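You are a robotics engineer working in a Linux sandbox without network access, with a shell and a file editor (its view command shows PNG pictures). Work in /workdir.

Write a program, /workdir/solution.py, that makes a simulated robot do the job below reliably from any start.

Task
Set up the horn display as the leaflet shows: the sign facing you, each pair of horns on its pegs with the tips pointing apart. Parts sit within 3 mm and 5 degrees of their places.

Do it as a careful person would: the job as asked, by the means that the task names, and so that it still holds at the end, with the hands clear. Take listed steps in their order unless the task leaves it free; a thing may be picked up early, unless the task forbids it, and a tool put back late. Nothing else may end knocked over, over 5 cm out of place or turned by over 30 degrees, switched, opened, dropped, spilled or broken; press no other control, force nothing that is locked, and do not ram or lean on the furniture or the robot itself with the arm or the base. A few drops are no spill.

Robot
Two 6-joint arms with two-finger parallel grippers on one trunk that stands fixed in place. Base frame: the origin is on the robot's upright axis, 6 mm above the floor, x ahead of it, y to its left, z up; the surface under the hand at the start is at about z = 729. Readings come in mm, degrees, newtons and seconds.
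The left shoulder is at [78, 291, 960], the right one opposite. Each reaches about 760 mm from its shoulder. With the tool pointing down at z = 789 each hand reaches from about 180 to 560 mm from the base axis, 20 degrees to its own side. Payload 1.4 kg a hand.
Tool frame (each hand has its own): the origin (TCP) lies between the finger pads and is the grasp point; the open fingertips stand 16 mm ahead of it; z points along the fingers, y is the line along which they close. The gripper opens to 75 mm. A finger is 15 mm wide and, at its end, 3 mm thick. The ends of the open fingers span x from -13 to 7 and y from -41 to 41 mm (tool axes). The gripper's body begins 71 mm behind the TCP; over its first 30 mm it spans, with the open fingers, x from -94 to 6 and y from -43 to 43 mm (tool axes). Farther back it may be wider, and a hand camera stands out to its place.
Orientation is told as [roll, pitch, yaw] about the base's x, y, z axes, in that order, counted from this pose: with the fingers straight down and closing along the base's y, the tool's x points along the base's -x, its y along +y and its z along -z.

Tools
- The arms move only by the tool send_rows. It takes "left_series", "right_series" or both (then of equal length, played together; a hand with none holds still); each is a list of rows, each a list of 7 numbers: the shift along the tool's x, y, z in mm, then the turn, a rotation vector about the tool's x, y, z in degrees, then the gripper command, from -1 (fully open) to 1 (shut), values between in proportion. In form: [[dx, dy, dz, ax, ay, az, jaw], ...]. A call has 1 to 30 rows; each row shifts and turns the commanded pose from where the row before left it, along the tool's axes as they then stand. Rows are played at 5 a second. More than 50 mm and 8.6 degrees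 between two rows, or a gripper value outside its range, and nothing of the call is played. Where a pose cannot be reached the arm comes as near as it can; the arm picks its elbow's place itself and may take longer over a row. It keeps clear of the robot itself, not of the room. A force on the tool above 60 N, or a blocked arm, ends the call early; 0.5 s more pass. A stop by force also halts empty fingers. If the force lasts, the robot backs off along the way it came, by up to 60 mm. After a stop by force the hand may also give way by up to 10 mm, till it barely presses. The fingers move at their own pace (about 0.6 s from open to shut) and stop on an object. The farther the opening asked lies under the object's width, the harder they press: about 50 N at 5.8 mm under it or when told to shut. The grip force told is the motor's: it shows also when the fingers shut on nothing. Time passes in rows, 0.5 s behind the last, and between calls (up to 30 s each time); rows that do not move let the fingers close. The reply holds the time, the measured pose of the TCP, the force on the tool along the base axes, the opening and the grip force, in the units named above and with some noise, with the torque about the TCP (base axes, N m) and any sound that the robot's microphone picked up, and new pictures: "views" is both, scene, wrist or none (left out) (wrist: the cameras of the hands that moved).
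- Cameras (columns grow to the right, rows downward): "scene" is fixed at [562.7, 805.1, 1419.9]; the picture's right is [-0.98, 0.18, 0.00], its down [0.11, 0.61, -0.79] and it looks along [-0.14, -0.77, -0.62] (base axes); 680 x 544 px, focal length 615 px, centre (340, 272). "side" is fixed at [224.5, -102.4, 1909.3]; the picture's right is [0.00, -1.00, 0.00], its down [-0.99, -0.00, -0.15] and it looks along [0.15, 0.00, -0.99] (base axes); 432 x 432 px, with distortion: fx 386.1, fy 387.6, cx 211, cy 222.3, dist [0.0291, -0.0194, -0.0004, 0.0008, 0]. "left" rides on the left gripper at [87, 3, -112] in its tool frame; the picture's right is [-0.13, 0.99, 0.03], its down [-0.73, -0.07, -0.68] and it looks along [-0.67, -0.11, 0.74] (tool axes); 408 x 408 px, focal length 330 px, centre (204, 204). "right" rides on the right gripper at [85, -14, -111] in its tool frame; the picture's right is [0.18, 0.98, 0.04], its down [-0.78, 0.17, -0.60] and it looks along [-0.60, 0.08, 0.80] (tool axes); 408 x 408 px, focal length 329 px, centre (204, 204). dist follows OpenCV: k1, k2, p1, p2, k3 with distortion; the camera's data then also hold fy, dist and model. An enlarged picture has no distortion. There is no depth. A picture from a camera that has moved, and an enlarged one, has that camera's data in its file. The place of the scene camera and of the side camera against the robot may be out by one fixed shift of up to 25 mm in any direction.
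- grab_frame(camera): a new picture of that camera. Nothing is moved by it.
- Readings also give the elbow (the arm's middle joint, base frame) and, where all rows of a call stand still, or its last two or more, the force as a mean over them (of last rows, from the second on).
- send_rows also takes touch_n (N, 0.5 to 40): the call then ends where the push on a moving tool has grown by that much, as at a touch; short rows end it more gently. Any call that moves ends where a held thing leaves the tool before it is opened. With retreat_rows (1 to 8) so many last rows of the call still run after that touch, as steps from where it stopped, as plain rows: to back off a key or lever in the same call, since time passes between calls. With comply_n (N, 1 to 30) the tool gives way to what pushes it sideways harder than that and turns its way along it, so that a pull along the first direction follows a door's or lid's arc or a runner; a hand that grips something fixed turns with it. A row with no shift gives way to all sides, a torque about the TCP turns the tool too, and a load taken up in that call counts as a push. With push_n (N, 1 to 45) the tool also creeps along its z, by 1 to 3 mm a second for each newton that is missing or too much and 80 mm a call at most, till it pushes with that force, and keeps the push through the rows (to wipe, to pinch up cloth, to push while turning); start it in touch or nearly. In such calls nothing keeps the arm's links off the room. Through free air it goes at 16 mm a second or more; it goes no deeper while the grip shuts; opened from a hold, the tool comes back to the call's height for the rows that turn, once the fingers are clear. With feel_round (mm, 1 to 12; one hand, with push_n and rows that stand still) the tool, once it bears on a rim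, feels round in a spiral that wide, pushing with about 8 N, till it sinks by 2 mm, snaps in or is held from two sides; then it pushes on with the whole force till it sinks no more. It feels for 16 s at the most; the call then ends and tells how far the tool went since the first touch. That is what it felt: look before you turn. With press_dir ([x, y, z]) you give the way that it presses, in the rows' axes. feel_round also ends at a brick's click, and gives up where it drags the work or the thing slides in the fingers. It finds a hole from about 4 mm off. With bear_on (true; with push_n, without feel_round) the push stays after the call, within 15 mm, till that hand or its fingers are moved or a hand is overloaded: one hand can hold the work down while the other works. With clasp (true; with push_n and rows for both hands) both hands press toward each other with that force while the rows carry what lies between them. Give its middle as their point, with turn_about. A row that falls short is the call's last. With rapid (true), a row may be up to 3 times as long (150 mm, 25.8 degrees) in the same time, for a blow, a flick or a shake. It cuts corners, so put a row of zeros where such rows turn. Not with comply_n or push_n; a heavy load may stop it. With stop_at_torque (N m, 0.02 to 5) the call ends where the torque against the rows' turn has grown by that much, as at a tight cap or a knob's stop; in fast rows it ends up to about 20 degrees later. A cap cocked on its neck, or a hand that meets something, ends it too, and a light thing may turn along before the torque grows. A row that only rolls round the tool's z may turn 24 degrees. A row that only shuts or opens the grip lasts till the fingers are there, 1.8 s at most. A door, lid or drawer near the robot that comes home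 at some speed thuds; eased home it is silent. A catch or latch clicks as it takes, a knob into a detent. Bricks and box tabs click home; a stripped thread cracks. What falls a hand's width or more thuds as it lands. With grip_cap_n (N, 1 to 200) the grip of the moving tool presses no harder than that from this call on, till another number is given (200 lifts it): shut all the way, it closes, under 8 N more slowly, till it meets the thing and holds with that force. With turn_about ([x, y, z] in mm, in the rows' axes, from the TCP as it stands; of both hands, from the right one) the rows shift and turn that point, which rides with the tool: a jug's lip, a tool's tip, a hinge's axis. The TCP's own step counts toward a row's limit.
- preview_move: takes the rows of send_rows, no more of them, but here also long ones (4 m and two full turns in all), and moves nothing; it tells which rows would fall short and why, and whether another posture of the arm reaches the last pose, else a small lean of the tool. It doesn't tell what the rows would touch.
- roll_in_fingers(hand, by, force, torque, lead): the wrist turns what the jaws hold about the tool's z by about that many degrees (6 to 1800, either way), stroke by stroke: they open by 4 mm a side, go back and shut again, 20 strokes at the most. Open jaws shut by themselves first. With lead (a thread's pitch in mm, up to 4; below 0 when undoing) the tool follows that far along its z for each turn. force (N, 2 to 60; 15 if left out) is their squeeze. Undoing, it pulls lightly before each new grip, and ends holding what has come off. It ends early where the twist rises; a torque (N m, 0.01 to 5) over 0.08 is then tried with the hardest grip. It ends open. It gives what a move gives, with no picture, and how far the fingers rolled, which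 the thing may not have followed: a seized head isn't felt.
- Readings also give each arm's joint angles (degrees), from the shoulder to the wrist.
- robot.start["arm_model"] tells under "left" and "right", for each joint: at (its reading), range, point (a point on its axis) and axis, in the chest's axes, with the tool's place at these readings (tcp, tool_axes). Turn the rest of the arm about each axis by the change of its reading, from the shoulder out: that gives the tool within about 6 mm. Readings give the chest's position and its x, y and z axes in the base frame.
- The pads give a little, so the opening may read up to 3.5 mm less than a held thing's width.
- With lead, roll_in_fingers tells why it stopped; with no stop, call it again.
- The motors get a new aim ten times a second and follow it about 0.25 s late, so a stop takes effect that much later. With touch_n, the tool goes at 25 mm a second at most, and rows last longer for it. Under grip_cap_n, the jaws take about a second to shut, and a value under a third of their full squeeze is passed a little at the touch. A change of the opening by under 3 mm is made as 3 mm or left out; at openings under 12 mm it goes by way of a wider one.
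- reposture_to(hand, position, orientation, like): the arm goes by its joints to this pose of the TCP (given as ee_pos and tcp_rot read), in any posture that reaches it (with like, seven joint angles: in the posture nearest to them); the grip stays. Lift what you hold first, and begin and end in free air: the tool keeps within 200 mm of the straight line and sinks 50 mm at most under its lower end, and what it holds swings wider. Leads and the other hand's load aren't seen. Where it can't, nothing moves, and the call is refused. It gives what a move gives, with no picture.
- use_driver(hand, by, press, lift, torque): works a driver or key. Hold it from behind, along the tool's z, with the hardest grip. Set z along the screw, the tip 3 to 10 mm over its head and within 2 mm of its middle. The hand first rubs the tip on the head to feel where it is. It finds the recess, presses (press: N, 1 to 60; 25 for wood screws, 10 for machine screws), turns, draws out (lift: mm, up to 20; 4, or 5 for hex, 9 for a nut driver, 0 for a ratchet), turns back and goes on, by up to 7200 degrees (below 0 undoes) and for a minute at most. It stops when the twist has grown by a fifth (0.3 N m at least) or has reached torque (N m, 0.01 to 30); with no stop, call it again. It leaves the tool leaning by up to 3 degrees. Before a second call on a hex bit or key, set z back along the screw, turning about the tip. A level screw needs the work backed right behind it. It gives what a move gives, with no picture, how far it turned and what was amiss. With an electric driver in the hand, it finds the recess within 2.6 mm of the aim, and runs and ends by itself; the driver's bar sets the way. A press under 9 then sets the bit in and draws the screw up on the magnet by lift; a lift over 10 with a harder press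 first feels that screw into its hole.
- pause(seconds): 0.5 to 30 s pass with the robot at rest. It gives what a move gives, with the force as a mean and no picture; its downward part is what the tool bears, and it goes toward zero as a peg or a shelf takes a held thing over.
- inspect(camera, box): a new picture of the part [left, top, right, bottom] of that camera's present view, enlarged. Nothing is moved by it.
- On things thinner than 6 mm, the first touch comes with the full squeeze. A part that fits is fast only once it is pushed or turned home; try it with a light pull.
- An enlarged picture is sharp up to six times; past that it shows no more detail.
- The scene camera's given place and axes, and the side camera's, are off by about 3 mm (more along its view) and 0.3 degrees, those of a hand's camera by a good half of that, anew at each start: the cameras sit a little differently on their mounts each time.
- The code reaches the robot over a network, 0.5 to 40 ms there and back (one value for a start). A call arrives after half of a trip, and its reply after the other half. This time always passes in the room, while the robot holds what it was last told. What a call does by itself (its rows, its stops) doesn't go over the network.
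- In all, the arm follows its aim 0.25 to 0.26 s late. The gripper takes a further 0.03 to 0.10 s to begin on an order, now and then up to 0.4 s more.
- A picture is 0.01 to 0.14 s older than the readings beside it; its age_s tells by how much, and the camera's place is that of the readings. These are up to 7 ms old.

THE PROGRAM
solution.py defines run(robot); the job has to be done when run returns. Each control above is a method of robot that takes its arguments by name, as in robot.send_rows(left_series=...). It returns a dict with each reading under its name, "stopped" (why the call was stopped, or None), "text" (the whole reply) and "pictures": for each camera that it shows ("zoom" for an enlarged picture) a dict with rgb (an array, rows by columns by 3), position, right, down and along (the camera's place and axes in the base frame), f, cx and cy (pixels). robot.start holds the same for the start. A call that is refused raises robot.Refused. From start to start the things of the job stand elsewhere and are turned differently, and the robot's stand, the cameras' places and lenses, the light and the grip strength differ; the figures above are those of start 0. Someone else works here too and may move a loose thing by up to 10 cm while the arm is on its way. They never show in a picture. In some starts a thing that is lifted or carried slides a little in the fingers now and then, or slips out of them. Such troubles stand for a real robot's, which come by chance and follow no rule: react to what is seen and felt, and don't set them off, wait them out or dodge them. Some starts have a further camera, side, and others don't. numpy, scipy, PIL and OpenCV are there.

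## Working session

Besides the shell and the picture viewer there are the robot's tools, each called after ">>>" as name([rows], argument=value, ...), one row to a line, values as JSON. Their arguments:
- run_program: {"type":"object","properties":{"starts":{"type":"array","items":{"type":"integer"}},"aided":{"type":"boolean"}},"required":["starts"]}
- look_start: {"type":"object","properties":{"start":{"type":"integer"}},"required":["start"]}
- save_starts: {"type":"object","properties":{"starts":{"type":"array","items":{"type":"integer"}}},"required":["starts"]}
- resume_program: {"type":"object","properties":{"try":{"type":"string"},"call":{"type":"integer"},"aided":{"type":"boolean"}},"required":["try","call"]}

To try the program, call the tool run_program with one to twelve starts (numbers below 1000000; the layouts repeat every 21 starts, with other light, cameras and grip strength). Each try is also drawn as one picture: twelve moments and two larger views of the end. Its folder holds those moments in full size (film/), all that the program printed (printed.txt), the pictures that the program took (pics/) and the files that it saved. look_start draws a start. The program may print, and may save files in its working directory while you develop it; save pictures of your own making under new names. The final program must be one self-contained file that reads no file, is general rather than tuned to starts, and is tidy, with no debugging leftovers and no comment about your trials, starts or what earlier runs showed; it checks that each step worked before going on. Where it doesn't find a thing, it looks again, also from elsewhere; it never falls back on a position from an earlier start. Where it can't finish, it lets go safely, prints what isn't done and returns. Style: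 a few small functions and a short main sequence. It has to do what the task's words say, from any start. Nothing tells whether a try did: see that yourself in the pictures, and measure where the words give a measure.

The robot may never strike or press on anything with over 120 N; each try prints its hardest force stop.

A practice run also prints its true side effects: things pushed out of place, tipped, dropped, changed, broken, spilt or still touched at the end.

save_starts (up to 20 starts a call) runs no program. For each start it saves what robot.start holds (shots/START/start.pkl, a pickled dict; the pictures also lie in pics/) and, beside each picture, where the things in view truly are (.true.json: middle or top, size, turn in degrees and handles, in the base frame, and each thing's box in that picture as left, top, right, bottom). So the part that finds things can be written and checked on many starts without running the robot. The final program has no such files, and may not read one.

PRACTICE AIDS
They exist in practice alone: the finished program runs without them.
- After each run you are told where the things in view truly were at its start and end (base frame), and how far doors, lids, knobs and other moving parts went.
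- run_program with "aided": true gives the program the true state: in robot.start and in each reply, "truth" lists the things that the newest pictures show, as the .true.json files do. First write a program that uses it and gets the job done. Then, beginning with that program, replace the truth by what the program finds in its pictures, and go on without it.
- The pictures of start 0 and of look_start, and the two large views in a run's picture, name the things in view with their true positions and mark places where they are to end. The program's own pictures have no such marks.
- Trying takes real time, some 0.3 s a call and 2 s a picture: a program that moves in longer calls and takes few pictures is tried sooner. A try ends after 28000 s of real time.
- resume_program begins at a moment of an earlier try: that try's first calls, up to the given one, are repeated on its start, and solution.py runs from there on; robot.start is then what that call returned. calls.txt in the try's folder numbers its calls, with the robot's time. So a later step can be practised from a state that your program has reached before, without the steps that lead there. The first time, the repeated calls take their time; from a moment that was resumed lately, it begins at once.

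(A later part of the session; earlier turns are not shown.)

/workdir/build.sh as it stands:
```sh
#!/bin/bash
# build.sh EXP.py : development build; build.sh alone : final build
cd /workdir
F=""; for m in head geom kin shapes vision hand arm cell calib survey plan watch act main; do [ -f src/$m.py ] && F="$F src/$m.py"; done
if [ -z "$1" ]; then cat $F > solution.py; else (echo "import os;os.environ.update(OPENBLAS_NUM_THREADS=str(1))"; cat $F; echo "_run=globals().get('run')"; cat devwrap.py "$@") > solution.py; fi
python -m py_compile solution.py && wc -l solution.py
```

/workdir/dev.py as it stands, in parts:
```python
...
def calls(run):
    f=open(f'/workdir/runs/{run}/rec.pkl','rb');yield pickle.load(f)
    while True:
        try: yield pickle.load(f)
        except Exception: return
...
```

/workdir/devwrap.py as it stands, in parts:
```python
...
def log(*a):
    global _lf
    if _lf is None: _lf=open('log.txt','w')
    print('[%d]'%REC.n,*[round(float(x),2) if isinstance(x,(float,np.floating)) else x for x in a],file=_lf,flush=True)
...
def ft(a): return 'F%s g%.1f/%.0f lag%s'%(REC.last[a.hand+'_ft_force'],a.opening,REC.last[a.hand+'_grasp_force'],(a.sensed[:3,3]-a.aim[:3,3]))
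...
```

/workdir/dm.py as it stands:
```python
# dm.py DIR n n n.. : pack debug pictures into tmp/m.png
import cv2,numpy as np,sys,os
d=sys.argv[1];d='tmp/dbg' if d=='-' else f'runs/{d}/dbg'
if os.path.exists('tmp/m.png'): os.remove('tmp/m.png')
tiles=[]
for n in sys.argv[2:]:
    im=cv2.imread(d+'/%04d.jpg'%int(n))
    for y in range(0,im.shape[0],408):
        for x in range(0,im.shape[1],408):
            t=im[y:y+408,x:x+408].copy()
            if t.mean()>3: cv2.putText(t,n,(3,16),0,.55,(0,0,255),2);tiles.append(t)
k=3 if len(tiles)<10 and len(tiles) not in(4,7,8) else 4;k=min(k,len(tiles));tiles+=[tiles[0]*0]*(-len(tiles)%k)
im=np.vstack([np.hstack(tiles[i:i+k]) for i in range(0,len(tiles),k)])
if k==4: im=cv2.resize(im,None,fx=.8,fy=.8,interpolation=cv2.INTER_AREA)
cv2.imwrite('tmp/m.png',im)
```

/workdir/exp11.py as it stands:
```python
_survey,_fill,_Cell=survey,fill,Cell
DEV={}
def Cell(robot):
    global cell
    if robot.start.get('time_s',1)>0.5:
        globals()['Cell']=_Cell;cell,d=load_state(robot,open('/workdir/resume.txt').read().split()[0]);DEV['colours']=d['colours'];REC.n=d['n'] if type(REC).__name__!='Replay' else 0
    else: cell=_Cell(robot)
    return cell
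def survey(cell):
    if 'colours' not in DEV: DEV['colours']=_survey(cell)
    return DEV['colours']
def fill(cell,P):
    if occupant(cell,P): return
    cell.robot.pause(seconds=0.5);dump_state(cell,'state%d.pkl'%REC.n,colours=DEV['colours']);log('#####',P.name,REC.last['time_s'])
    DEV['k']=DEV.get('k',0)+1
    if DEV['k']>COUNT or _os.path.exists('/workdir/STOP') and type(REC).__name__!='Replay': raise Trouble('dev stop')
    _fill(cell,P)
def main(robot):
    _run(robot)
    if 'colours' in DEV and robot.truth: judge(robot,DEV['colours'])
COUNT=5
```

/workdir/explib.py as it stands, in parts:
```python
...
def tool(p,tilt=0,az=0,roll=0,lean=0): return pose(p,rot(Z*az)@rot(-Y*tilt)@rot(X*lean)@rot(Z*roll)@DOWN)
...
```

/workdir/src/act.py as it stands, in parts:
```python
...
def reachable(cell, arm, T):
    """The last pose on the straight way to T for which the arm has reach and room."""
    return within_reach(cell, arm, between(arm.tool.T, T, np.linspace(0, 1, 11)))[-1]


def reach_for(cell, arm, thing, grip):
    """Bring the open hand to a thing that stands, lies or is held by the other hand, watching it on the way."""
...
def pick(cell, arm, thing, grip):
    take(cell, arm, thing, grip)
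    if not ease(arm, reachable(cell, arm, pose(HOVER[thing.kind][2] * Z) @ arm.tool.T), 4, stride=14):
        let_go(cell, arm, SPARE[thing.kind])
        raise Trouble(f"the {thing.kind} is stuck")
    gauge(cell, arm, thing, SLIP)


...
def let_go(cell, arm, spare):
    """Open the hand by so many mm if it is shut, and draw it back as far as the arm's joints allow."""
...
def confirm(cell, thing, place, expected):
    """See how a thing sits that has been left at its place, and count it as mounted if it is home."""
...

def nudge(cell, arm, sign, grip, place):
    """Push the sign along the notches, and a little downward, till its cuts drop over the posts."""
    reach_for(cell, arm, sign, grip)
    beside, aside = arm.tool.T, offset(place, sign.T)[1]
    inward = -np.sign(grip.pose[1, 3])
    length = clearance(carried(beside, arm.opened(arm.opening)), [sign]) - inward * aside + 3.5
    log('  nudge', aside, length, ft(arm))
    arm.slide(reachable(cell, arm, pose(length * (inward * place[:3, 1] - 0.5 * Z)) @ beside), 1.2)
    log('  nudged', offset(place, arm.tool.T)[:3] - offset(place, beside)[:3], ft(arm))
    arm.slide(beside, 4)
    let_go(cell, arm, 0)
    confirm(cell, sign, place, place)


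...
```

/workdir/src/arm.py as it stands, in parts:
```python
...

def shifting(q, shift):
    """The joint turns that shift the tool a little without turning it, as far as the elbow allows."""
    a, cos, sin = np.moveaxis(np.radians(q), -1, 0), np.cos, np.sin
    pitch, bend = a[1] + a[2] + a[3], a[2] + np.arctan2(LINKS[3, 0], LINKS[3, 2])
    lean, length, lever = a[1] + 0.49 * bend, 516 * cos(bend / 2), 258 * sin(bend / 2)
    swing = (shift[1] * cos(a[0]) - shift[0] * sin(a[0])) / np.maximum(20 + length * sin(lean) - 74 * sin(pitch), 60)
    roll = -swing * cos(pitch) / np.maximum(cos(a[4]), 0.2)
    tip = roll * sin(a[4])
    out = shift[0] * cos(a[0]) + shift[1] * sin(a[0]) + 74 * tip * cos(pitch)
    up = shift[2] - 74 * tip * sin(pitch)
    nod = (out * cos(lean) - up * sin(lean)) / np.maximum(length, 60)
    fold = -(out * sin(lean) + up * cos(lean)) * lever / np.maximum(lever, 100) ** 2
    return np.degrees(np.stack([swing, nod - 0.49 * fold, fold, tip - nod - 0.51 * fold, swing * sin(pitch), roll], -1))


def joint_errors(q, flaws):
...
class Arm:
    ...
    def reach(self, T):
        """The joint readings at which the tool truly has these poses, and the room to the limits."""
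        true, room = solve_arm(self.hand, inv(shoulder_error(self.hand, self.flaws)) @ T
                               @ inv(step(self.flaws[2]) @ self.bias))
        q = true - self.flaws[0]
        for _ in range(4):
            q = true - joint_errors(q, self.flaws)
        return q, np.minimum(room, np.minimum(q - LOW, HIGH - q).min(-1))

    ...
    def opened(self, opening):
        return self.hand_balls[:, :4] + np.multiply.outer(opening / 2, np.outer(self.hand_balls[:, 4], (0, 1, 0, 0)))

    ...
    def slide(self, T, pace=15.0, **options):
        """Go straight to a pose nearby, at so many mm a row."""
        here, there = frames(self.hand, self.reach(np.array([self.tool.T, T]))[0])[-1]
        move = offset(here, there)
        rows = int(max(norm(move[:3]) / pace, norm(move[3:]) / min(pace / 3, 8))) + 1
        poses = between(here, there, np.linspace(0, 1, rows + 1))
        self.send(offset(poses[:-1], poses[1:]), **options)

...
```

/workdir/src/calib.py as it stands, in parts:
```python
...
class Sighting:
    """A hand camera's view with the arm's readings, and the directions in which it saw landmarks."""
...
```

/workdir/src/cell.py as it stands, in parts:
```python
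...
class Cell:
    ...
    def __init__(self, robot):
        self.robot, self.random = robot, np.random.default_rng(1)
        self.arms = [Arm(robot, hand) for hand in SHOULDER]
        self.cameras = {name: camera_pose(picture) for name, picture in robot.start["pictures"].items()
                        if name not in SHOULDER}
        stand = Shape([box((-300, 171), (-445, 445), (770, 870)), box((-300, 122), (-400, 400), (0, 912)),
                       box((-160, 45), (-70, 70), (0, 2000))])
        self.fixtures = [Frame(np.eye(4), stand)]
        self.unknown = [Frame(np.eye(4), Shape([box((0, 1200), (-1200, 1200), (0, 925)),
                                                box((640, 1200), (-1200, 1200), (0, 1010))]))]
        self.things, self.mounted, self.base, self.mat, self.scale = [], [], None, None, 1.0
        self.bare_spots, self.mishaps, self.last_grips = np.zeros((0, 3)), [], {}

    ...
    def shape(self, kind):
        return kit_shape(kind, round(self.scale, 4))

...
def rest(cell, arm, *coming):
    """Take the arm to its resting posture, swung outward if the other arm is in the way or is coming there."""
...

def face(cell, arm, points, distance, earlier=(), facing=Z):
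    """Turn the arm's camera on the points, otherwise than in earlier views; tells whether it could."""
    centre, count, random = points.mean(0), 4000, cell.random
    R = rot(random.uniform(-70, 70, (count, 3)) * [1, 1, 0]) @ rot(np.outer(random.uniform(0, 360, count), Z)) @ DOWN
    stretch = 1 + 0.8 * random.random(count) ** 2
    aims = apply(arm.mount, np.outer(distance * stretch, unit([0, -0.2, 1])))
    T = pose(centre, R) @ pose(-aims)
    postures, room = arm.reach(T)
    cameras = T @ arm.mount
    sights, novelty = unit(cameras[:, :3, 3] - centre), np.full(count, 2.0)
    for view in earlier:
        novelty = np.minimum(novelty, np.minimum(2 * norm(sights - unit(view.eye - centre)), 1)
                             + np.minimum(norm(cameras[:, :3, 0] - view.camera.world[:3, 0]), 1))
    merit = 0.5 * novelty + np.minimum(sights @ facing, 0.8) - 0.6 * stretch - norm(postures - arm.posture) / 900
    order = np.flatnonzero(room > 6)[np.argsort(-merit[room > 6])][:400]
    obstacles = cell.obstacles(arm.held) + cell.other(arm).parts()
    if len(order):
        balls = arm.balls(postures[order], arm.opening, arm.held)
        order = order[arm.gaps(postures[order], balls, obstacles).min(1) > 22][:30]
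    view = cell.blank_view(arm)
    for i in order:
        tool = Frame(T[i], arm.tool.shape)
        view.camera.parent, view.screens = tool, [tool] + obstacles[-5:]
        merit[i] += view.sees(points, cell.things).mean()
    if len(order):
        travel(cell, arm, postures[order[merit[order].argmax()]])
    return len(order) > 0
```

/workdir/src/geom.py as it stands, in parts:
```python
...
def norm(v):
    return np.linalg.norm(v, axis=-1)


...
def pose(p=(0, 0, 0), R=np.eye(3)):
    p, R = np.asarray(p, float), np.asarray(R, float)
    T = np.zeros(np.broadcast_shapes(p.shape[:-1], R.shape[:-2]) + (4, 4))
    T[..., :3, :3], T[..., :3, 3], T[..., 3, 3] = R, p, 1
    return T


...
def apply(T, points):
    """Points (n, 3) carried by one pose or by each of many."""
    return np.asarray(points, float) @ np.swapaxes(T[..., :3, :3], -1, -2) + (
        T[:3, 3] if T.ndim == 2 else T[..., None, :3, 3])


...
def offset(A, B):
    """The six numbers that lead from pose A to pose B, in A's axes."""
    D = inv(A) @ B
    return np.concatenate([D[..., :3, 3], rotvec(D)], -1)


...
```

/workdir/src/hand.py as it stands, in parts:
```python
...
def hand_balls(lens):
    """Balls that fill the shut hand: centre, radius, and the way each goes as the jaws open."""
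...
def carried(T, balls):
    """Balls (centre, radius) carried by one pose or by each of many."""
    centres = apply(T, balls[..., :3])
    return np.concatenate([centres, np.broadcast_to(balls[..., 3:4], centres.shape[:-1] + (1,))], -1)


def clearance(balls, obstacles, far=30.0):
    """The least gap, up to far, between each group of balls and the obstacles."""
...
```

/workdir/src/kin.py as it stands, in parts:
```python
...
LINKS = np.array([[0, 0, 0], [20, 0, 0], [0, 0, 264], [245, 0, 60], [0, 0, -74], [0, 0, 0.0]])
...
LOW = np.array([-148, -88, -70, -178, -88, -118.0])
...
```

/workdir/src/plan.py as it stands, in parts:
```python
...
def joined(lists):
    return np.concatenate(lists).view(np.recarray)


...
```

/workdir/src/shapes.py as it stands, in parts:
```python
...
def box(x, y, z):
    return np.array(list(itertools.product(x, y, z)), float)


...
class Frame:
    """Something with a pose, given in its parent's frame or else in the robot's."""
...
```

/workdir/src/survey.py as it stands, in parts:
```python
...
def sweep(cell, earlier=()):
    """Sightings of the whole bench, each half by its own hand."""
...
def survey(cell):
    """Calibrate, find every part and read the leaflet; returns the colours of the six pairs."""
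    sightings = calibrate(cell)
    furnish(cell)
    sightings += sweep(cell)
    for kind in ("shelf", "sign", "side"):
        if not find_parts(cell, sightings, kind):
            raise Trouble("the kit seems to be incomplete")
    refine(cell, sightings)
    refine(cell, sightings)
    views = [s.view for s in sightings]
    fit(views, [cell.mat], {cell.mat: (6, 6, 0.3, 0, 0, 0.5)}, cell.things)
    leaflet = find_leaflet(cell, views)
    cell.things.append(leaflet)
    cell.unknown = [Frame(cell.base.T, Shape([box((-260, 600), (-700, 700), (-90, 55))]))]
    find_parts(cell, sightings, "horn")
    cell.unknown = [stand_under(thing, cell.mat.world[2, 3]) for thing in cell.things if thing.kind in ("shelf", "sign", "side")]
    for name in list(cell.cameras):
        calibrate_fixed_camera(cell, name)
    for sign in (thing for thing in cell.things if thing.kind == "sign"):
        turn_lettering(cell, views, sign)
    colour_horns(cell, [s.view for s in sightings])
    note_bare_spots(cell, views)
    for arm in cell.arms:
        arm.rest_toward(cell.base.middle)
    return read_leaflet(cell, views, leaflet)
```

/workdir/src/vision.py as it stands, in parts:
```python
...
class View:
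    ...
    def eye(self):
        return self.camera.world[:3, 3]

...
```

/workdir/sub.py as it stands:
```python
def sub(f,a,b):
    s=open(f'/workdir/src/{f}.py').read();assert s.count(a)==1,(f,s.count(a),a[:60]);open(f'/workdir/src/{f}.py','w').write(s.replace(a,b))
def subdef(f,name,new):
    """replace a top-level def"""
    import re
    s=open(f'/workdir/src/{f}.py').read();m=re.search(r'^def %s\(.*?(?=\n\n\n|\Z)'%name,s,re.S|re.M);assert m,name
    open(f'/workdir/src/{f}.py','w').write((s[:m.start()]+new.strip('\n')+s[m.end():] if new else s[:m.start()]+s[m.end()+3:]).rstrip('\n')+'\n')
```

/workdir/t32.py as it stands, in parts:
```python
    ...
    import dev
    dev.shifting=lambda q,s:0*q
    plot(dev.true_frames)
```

```bash
cd /workdir && grep -c "out of reach" runs/025_start*/log.txt; sed -n 11,244p src/plan.py; sed -n 268,280p src/plan.py; grep -n -A22 "^def sweep" src/survey.py
```

```text
runs/025_start21/log.txt:0
runs/025_start31/log.txt:0
runs/025_start35/log.txt:0
runs/025_start43/log.txt:0
Move = collections.namedtuple("Move", "cost how arm grip target next_grip", defaults=[None] * 5)
NO_MOVE = Move(np.inf)


def cheapest(moves):
    return min([NO_MOVE, *moves], key=lambda move: move.cost)


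def dearer(move, extra):
    return move._replace(cost=move.cost + extra)


def grip_list(poses, widths, costs):
    return np.rec.fromarrays([poses, *[np.broadcast_to(np.eye(4), np.shape(poses))] * 2, widths, costs], GRIP)


def joined(lists):
    return np.concatenate(lists).view(np.recarray)


def grips_at(spots, turns, pitches, depth):
    """Grips on spots (x, y, z, width, cost) so far ahead of the tool's origin, pitched about the jaws' line."""
    spots, R = np.array(spots, float), (turns[:, None] @ rot(np.outer(pitches, Y)) @ DOWN).reshape(-1, 3, 3)
    T = pose(spots[:, None, :3], R) @ pose(-depth * Z)
    return grip_list(T.reshape(-1, 4, 4), *np.repeat(spots[:, 3:], len(R), 0).T)


def horn_grips(cell, height, fan, depth):
    """Grips all round a horn at some height, square to its bend."""
    (centre, lower), (radius, _) = horn_line(np.array([height, height - 7]) / HORN_HEIGHT)
    bend = rot(np.degrees(np.arctan2(centre[0] - lower[0], 7)) * Y)
    spot = (*centre * cell.scale, 2 * radius * cell.scale, (height / 20) ** 2 + ((depth - 7) / 4) ** 2)
    grips, rings = grips_at([spot], bend @ rot(np.outer(range(6, 360, 12), Z)), range(-fan, fan + 1, 6), depth), cell.shape("horn").rings
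    x, _, z = apply(inv(grips.pose), rings[:, :3]).T
    covered = (z < 16) & (z - 20 < x) & (x < FINGER_FRONT)
    grips.width = np.maximum(grips.width, 2 * (rings[:, 3:4] * covered).max(0))
    return grips[grips.width < spot[3] + 4.5]


@functools.lru_cache(maxsize=None)
def all_grips(cell, arm, kind, pinches=False):
    """The grips that fit a kind of part, cheaper where they hold it better; pinches are with the fingertips."""
    k, fan = np.array([cell.scale] * 4 + [1]), range(-114, 115, 6)
    along_x, along_y, along_z = rot([90 * Z, -90 * Z]), rot([0 * Z, 180 * Z]), rot([90 * X, -90 * X])
    if kind == "side":
        faces = [(x, 0, z, SIDE_THICK, (x / 45) ** 2) for x, z in (
            (-40, 18), (-15, 20), (0, 40), (0, 62), (20, 40), (20, 62), (45, 30), (45, 60), (52, 85), (52, 108))]
        sets = [grips_at(faces * k, along_y, fan, 4),
                grips_at([(NOTCH_X, 0, z, 27, 2.5) for z in (96, 112)] * k, along_x, fan, 12)]
    elif kind == "sign":
        faces = [(0, y, z, SIGN_THICK, (y / 70) ** 2 + 0.3 * (z > 60)) for y in range(-132, 133, 12) for z in (30, 46, 56, 63)]
        sets = [grips_at(faces * k, along_x, fan, 4)]
    elif kind == "shelf":
        edges = [(0, y, z, SHELF_WIDTH, (y / 50) ** 2) for y in range(-105, 106, 15) for z in (-4, -2)]
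        faces = [(-17, y, -SHELF_THICK / 2, SHELF_THICK, (y / 70) ** 2 + 0.5) for y in range(-80, 81, 20)]
        front = grips_at(faces * k, along_z, range(-140, -39, 10), 4)
        sets = [front, grip_list(turn(180 * Z) @ front.pose, front.width, front.cost)]
        for lean in (0, -4, 4):
            sets.append(grips_at(edges * k, along_x, range(-60, 61, 5 if lean == 0 else 15), 9))
            sets[-1].aside = pose(9 * Z, rot(lean * sets[-1].pose[:, 1, :3])) @ pose(-9 * Z)
            sets[-1].cost += abs(lean) / 8
    else:
        sets = [horn_grips(cell, height, 120, 7) for height in (12, 17, 24, 31)]
        sets += [horn_grips(cell, height, 156, depth) for height in (8, 18, 29, 42) for depth in (11, 14, 17) if pinches]
    grips = joined(sets)
    upper = arm.hand_balls[:, 2] < -15
    part = [Frame(np.eye(4), cell.shape(kind))]
    return grips[clearance(carried(grips.pose, arm.opened(grips.width)[:, upper]), part) > 1]


def leaning(kind, grips, sense):
    """Each grip with the board leaning by each of the small angles at which it still goes home."""
    (angles, costs), pivot = np.tile(np.transpose(list(LEANS[kind].items())), len(grips)), MOUTH[kind] * Z
    grips = np.repeat(grips, len(LEANS[kind]))
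    if len(grips):
        grips.tilt = pose(pivot, rot(np.outer(sense * angles, Y))) @ pose(-pivot)
        grips.cost += costs
    return grips


def standable(arm, grips):
    """The grips with which a horn can be stood up, at worst tipped so little that it rights itself."""
    if not len(grips):
        return grips
    tips, grips = np.arange(0, 22, 3), grips.copy()
    axes = unit(np.cross(grips.pose[:, :3, 2], -Z))
    tipped = pose(np.multiply.outer(HORN_GIRTH[0] * np.sin(np.radians(tips)), Z)[:, None],
                  rot(np.multiply.outer(tips, axes).reshape(-1, 3)).reshape(len(tips), -1, 3, 3))
    balls = arm.opened(grips.width)
    gaps = np.array([(apply(T @ grips.pose, balls[..., :3])[..., 2] - balls[..., 3]).min(-1) for T in tipped])
    choice = ((tips[:, None] / 10) ** 2 + 6 * np.exp(-gaps / 2)).argmin(0), np.arange(len(grips))
    grips.tilt, grips.cost = tipped[choice], grips.cost + (tips[choice[0]] / 10) ** 2
    return grips[gaps[choice] > 1]


def rate(cell, arm, thing, poses, grips, stations=5):
    """The cost of having the thing in each grip at each pose.

    It is high where joints or fingers have little room, and where a step has failed before.
    The arm has to reach so many stations: hovering, halfway down, there, and twice backed off.
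    """
    T, lift = poses[:, None] @ (grips.tilt @ grips.pose), HOVER[thing.kind][2] * Z
    body = arm.hand_balls[arm.hand_balls[:, 3] > 15]
    floors = np.minimum(cell.grounded(poses[:, :3, 3])[:, 2:], cell.mat.world[2, 3])
    above = (T[..., 2, :3] @ body[:, :3].T + T[..., 2, 3:] - body[:, 3]).min(-1) > floors - 1
    room = np.zeros(above.shape)
    room[above] = arm.reach(pose(lift) @ T[above])[1]
    costs, at = np.where(room > 1, grips.cost + 12 / np.maximum(room, 1), np.inf), np.nonzero(room > 1)
    if stations > 1 and len(at[0]):
        shut, opened = T[at], T[at] @ grips.aside[at[1]]
        postures, rooms = arm.reach(np.array([pose(lift) @ shut, pose(lift / 2) @ shut]
                                             + [opened @ pose(-back * STAND_OFF * Z) for back in (0, 0.4, 1)]))
        room = rooms[:stations].min(0)
        obstacles = cell.obstacles(thing) + cell.other(arm).parts(cell.other(arm).rest)
        gaps = np.where(room > 1, 12.0, -9)
        for station in (2, 0, 1, 3, 4):
            live = gaps > -1
            if live.any():
                balls = arm.balls(postures[station, live], grips.width[at[1][live]] + SPARE[thing.kind] * (station > 1))
                gaps[live] = np.minimum(gaps[live], arm.gaps(postures[station, live], balls, obstacles, 12).min(1))
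        cramped = 12 / np.maximum(room, 1) + 6 * np.exp(-np.maximum(gaps, -1) / 2) + (rooms.min(0) < 1)
        tried = sum(np.exp(-(((T[at] - mishap) * [2, 2, 2, 0.01]) ** 2).sum((1, 2))) for mishap in cell.mishaps)
        costs[at] = np.where(gaps > -1, grips.cost[at[1]] + cramped + tried, np.inf)
    return costs


def usable(cell, arm, thing, T, grips, stations=5):
    """The grips that work on the thing at a pose, with the cost of that added."""
    grips = grips.copy()
    if len(grips):
        grips.cost = rate(cell, arm, thing, T[None], grips, stations)[0]
    return grips[np.isfinite(grips.cost)]


def ways_to_take(cell, arm, thing):
    """The grips that work on a loose thing. Beside a lying horn, the lower finger opens less than the upper."""
    grips = joined([all_grips(cell, arm, thing.kind, not upright(thing)), *cell.last_grips.get(thing, [])])
    if thing.kind == "horn" and not upright(thing):
        slopes = (thing.T @ grips.pose)[:, 2, 1]
        grips.aside = pose(np.outer(np.clip(1.6 * slopes, -0.85, 0.85) * SPARE["horn"] / 2, Y))
    return usable(cell, arm, thing, thing.T, grips)


def mounting(cell, arm, thing, T, grips):
    """The grips with which the thing can be put in its place."""
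    if thing.kind == "sign":
        grips, T = usable(cell, arm, thing, T @ turn(-SIGN_ENTRY * Y), grips, 3), pose(-8 * Z) @ T
    if thing.kind in LEANS:
        return usable(cell, arm, thing, T, leaning(thing.kind, grips, -np.sign(T[0, 0])), 3)
    return usable(cell, arm, thing, T, grips)


def some(cell, grips, count=50):
    """A varied choice among the cheaper grips."""
    return grips[np.argsort(grips.cost - 0.8 * cell.random.gumbel(size=len(grips)))[:count]]


def crowding(gaps):
    return np.where(gaps > 12, 600 / (gaps ** 2 + 1), np.inf)


def plan_hand_over(cell, thing, giver, first, taker, second):
    """The cheapest way to pass the thing from hand to hand in the air."""
    first, second, random, best = some(cell, first), some(cell, second), cell.random, NO_MOVE
    if not (len(first) and len(second)):
        return best
    spare, backs = SPARE[thing.kind], pose(np.outer((0, -STAND_OFF), Z))[:, None]
    hands = carried(second.pose @ backs, taker.opened(second.width + spare))
    pairs = np.array([crowding(clearance(hands, giver.hand_parts(grip.pose, grip.width + spare), 60).min(0)) for grip in first])
    R = rot(random.normal(0, 35, (900, 3))) @ rot(np.outer(random.uniform(0, 360, 900), Z))
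    poses = pose(random.uniform((280, -150, 950), (560, 150, 1150), (900, 3)), R) @ pose(-thing.shape.middle)
    poses = poses[clearance(carried(poses, thing.shape.balls), cell.obstacles(thing)) > 25]
    sides = (giver, first), (taker, second)
    hopes = [(giving[:, None] + pairs + taking).min() for giving, taking in zip(
        *(rate(cell, arm, thing, poses, grips, 1) for arm, grips in sides))]
    poses = poses[np.argsort(hopes)[:20]]
    for T, giving, taking in zip(poses, *(rate(cell, arm, thing, poses, grips) for arm, grips in sides)):
        balls = taker.balls(taker.reach(T @ second.pose @ backs)[0], second.width + spare)
        hopes = giving + (pairs + taking).min(1)
        for i in np.argsort(hopes)[:5]:
            if hopes[i] < best.cost:
                parts = giver.parts(giver.reach(T @ first.pose[i])[0], first.width[i] + spare)
                costs = giving[i] + taking + crowding(clearance(balls, parts, 60).min(0))
                best = cheapest([best, Move(costs.min(), "hand over", giver, first[i], T, second[costs.argmin()])])
    return best


def plan_board_regrip(cell, thing, entries, exits):
    """Pass the board to the other hand: for good, or else to get it back in a better grip."""
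    exits = [(arm, grip_list(grips.pose, grips.width, grips.cost)) for arm, grips in exits]
    best = cheapest(plan_hand_over(cell, thing, *entry, *exit) for entry in entries for exit in exits if entry[0] is not exit[0])
    for (arm, first), (last, second), _ in itertools.product(entries, exits, range(4)):
        if arm is last and len(first) and len(second) and best.cost > 8 + second.cost.min():
            helper = cell.other(arm)
            back = plan_hand_over(cell, thing, helper, all_grips(cell, helper, thing.kind), arm, second)
            if back.arm:
                between_grip = grip_list([back.grip.pose], [back.grip.width], [back.cost])
                best = cheapest([best, plan_hand_over(cell, thing, arm, first, helper, between_grip)])
    return best


def plan_set_down(cell, thing, giver, first, taker, second, stances):
    """The cheapest way to set the thing down in one of the stances and take it anew."""
    spots = cell.bare_spots[clearance(np.insert(cell.bare_spots + 15 * Z, 3, 0, 1)[:, None], cell.others(thing), 50) > 42]
    if not (len(spots) and len(first) and len(second)):
        return NO_MOVE
    first, second = some(cell, first), some(cell, second)
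    sides = (giver, first), (taker, grip_list(second.pose, second.width, second.cost))
    poses = pose(cell.random.choice(spots, 500)) @ cell.random.choice(spun(stances, range(0, 360, 10)), 500)
    poses = poses[clearance(carried(poses, thing.shape.balls), cell.others(thing) + cell.unknown) > 12]
    poses = poses[np.argsort(sum(rate(cell, arm, thing, poses, grips, 1).min(1) for arm, grips in sides))[:24]]
    return cheapest(Move(giving.min() + taking.min(), "set down", giver, first[giving.argmin()], T)
                    for T, giving, taking in zip(poses, *(rate(cell, arm, thing, poses, grips) for arm, grips in sides)))


def plan_horn_regrip(cell, horn, entries, exits):
    """Stand the horn where it can be taken to its peg; else anywhere; else lay it where it can be stood up."""
    best, entries = NO_MOVE, [(arm, grips) for arm, grips in entries if len(grips)]
    upright = [(arm, standable(arm, some(cell, all_grips(cell, arm, "horn"), 600))) for arm in cell.arms]
    anyhow = [option for option, (_, grips) in zip(upright, exits) if len(grips)]
    for extra, options in ((0, exits), (7, anyhow)):
        for (giver, first), option in itertools.product(entries, options):
            if best.cost > extra + first.cost.min() + 3:
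                move = plan_set_down(cell, horn, giver, standable(giver, first), *option, np.eye(4))
                best = cheapest([best, dearer(move, extra)])
    options = [(9, *option) for option in upright] + [(18, arm, all_grips(cell, arm, "horn")) for arm in cell.arms]
    for (extra, taker, second), (giver, first) in itertools.product(options, entries):
        if best.cost > extra + first.cost.min() + 5:
            second = second[second.pose[:, 2, 2] > -0.75]
            move = plan_set_down(cell, horn, giver, first, taker, second, pose(4 * Z) @ lying(horn.shape))
            best = cheapest([best, dearer(move, extra)])
    return best


    else:
        entries = [(arm, ways_to_take(cell, arm, thing)) for arm in cell.arms]
    best = cheapest(Move(grips.cost.min(), "mount", arm, grips[grips.cost.argmin()], T)
                    for arm, first in entries for T in goal for grips in [mounting(cell, arm, thing, T, first)] if len(grips))
    best = dearer(best, sum(3 * arm.doubts ** 2 + 12 * (arm.opening < 19) for arm in holders if thing.kind == "horn"))
    if best.cost < 5 + 3 * len(holders):
        return best
    exits = [(arm, joined([mounting(cell, arm, thing, T, all_grips(cell, arm, thing.kind)) for T in goal])) for arm in cell.arms]
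    regrip = plan_horn_regrip if thing.kind == "horn" else plan_board_regrip
    return cheapest([best, dearer(regrip(cell, thing, entries, exits), 1)])
95:def sweep(cell, earlier=()):
96-    """Sightings of the whole bench, each half by its own hand."""
97-    sightings = []
98-    for arm, side in zip(cell.arms[::-1], (-1, 1)):
99-        for x, y in ((-140, 120), (50, 170), (90, 310), (-130, 300), (-100, 440), (100, 450)):
100-            points = apply(cell.base.T, (x, side * y, 1) + box((-60, 0, 60), (-70, 0, 70), [0]))
101-            for _ in range(2):
102-                if face(cell, arm, points, 360, [s.view for s in [*earlier, *sightings[-1:]]]):
103-                    sightings.append(Sighting(cell, arm))
104-        rest(cell, arm)
105-    return sightings
106-
107-
108-def close_views(cell, points, distance, count=2, facing=Z, margin=0.0):
109-    """Enlarged views of the points from several sides, by the nearer hand or else by the other."""
110-    nearer, views = cell.nearer_arm(points.mean(0)), []
111-    for arm in (nearer, cell.other(nearer)):
112-        rest(cell, cell.other(arm))
113-        while len(views) < count and face(cell, arm, points, distance, views, facing):
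114-            views.append(cell.view(arm, np.vstack([points, points.mean(0) + margin * SPHERE])))
115-        if views:
116-            break
117-    return views
```

```bash
cd /workdir && cat > tmp/a.py <<'EOF'
from sub import *
subdef('arm','shifting','''def shifting(q, shift):
    """The joint turns that shift the tool a little without turning it; a stretched arm manages only a part."""
    a, cos, sin = np.moveaxis(np.radians(q), -1, 0), np.cos, np.sin
    pitch, bend = a[1] + a[2] + a[3], a[2] + np.arctan2(LINKS[3, 0], LINKS[3, 2])
    lean, length, lever = a[1] + 0.49 * bend, 516 * cos(bend / 2), 258 * sin(bend / 2)
    swing = (shift[1] * cos(a[0]) - shift[0] * sin(a[0])) / np.maximum(20 + length * sin(lean) - 74 * sin(pitch), 10)
    roll = -swing * cos(pitch) / np.maximum(cos(a[4]), 0.02)
    tip = roll * sin(a[4])
    out = shift[0] * cos(a[0]) + shift[1] * sin(a[0]) + 74 * tip * cos(pitch)
    up = shift[2] - 74 * tip * sin(pitch)
    nod = (out * cos(lean) - up * sin(lean)) / np.maximum(length, 60)
    fold = -(out * sin(lean) + up * cos(lean)) / np.maximum(lever, 2)
    turns = np.degrees(np.stack([swing, nod - 0.49 * fold, fold, tip - nod - 0.51 * fold, swing * sin(pitch), roll], -1))
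    return turns / np.maximum(abs(turns).max(-1, keepdims=True) / 8, 1)
''')
sub('arm','''        for _ in range(4):
            q = true''','''        for _ in range(5):
            q = true''')
sub('cell','earlier=(), facing=Z):','earlier=(), facing=Z, stretched=False):')
sub('cell','points.mean(0), 4000, cell.random','points.mean(0), 16000 if stretched else 4000, cell.random')
sub('cell','''    order = np.flatnonzero(room > 6)[np.argsort(-merit[room > 6])][:400]
''','''    fine = (room > 1) & (postures[:, 2] < LOW[2] + 10) if stretched else room > 6
    order = np.flatnonzero(fine)[np.argsort(-merit[fine])][:400]
''')
sub('cell','''    stretch = 1 + 0.8 * random.random(count) ** 2
    aims = apply(arm.mount, np.outer(distance * stretch,''','''    farther = 1 + 0.8 * random.random(count) ** 2
    aims = apply(arm.mount, np.outer(distance * farther,''')
sub('cell','0.6 * stretch -','0.6 * farther -')
sub('survey','''def close_views(''','''def stretch_out(cell):
    """Sightings of the base with each arm at full stretch, where it errs otherwise than when bent."""
    sightings, points = [], apply(cell.base.T, box((-90, 0, 90), (-200, -100, 0, 100, 200), [1]))
    for arm in cell.arms:
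        for _ in range(4):
            if face(cell, arm, points, 360, [s.view for s in sightings], stretched=True):
                sightings.append(Sighting(cell, arm))
        rest(cell, arm)
    return sightings


def close_views(''')
sub('survey','''    sightings += sweep(cell)
    for kind''','''    sightings += sweep(cell) + stretch_out(cell)
    for kind''')
subdef('act','nudge','''def nudge(cell, arm, sign, grip, place):
    """Push the sign along the notches till its cuts drop over the posts, which sway along for some mm."""
    reach_for(cell, arm, sign, grip)
    beside, inward = arm.tool.T, -np.sign(grip.pose[1, 3])
    length = norm(grip.aside[:3, 3]) - inward * offset(place, sign.T)[1] + min(4 + 2 * cell.nudges, 10)
    cell.nudges += 1
    log('  nudge', offset(place, sign.T)[1], length, ft(arm))
    arm.slide(reachable(cell, arm, pose(length * (inward * place[:3, 1] - 0.3 * Z)) @ beside), 1.2)
    log('  nudged', offset(place, arm.tool.T)[:3] - offset(place, beside)[:3], ft(arm))
    arm.slide(beside, 4)
    let_go(cell, arm, 0)
    confirm(cell, sign, place, place)
''')
sub('cell','self.bare_spots, self.mishaps, self.last_grips = np.zeros((0, 3)), [], {}','self.bare_spots, self.mishaps, self.last_grips, self.nudges = np.zeros((0, 3)), [], {}, 0')
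EOF
python - < tmp/a.py
cat > tmp/a.py <<'EOF'
from dev import *
np.set_printoptions(precision=1,suppress=True,linewidth=200)
for n,c in enumerate(calls('024_start35')):
    if 146<=n<=153 and c[0]=='send_rows':
        r=c[2];print(n,len(c[1].get('right_series',[])),r['right_ee_pos'],r['right_tcp_rot'],r['right_joint angles'],r['right_ft_force'],[(t['centre'],t['yaw'],t['tilt']) for t in r['truth'] if 'side' in t['name'] and t['centre'][1]<0])
    if n>153: break
EOF
python - < tmp/a.py; python dm.py 024_start53 222
```

```text
146 3 [504.0, 167.5, 848.4] [-1.2, -70.3, 3.9] [56.7, 62.9, 0.0, 63.3, -4.8, 139.7, 24.5] [1.5, 2.3, 0.0] [([568.0, -199.0, 823.0], 92.0, 0)]
147 3 [503.5, 167.5, 847.8] [-1.2, -70.3, 3.9] [56.8, 62.9, 0.0, 63.3, -4.9, 139.7, 24.5] [0.4, 0.1, -0.2] [([568.0, -199.0, 823.0], 92.0, 0)]
148 1 [503.1, 167.8, 847.9] [-1.1, -70.3, 3.9] [56.8, 62.9, 0.0, 63.3, -4.8, 139.8, 24.6] [0.0, -1.7, -0.9] [([568.0, -199.0, 823.0], 92.0, 0)]
149 3 [502.5, 167.5, 851.0] [-2.9, -69.9, 5.6] [56.9, 62.6, 0.0, 62.8, -3.2, 139.7, 24.6] [-0.4, -0.3, -1.6] [([568.0, -199.0, 823.0], 92.0, 0)]
150 3 [502.5, 166.5, 849.7] [-2.8, -69.8, 5.6] [56.8, 62.6, 0.0, 63.0, -3.5, 139.7, 24.5] [-0.8, -1.9, -1.0] [([568.0, -199.0, 823.0], 92.0, 0)]
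151 1 [503.6, 167.5, 851.0] [-2.3, -69.9, 5.1] [56.8, 62.6, 0.0, 62.7, -3.4, 139.6, 24.5] [-0.8, -0.2, -0.4] [([568.0, -199.0, 823.0], 92.0, 0)]
152 7 [456.0, 168.6, 865.9] [-1.6, -70.1, 4.6] [61.1, 55.3, 0.0, 73.0, -3.7, 143.0, 28.2] [1.3, 1.3, -0.3] [([568.0, -199.0, 823.0], 92.0, 0)]
153 0 [455.7, 168.7, 866.1] [-1.6, -70.1, 4.6] [61.1, 55.2, 0.0, 73.1, -3.8, 143.0, 28.2] [0.3, 1.5, -0.2] [([568.0, -199.0, 823.0], 92.0, 0)]
```

View /workdir/tmp/m.png

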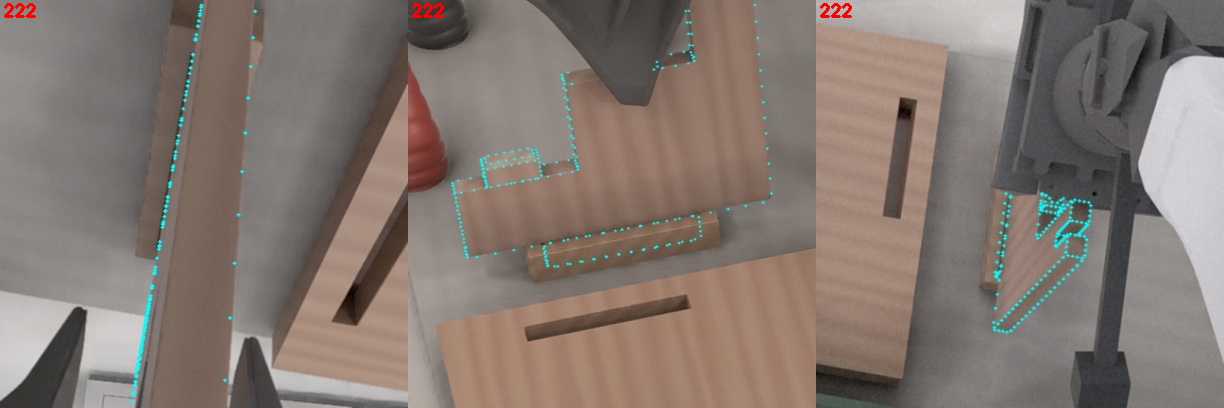

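```bash
cd /workdir && cat > tmp/a.py <<'EOF'
from sub import *
sub('plan','''    grips = joined(sets)
    upper = arm.hand_balls[:, 2] < -15
    part = [Frame(np.eye(4), cell.shape(kind))]
    return grips[clearance(carried(grips.pose, arm.opened(grips.width)[:, upper]), part) > 1]
''','''    grips, part = joined(sets), [Frame(np.eye(4), cell.shape(kind))]
    for level, gap in ((-15, 1), (-62, 6)):
        grips = grips[clearance(carried(grips.pose, arm.opened(grips.width)[:, arm.hand_balls[:, 2] < level]), part) > gap]
    return grips
''')
sub('act','@ arm.tool.T), 4, stride=14):','@ arm.tool.T), 4, 11, 14):')
EOF
python - < tmp/a.py; sed -i 's/^COUNT=5/COUNT=60/' exp11.py; bash build.sh exp11.py; df -h /workdir | tail -1; du -sh runs; grep -h "^calls" runs/023_start*/printed.txt; free -m | head -2
```

```text
2422 solution.py
/dev/vda        252G   13G   70G  15% /
9.7G	runs
calls 1614 real 2456 cpu 222 MB 364
calls 1949 real 3336 cpu 271 MB 228
calls 2399 real 3852 cpu 298 MB 362
calls 686 real 1070 cpu 162 MB 229
calls 416 real 751 cpu 108 MB 303
calls 2148 real 3511 cpu 305 MB 233
calls 796 real 1176 cpu 125 MB 222
calls 894 real 2566 cpu 612 MB 280
calls 668 real 1135 cpu 171 MB 234
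               total        used        free      shared  buff/cache   available
Mem:            3983         363        3402          13         475        3620
```

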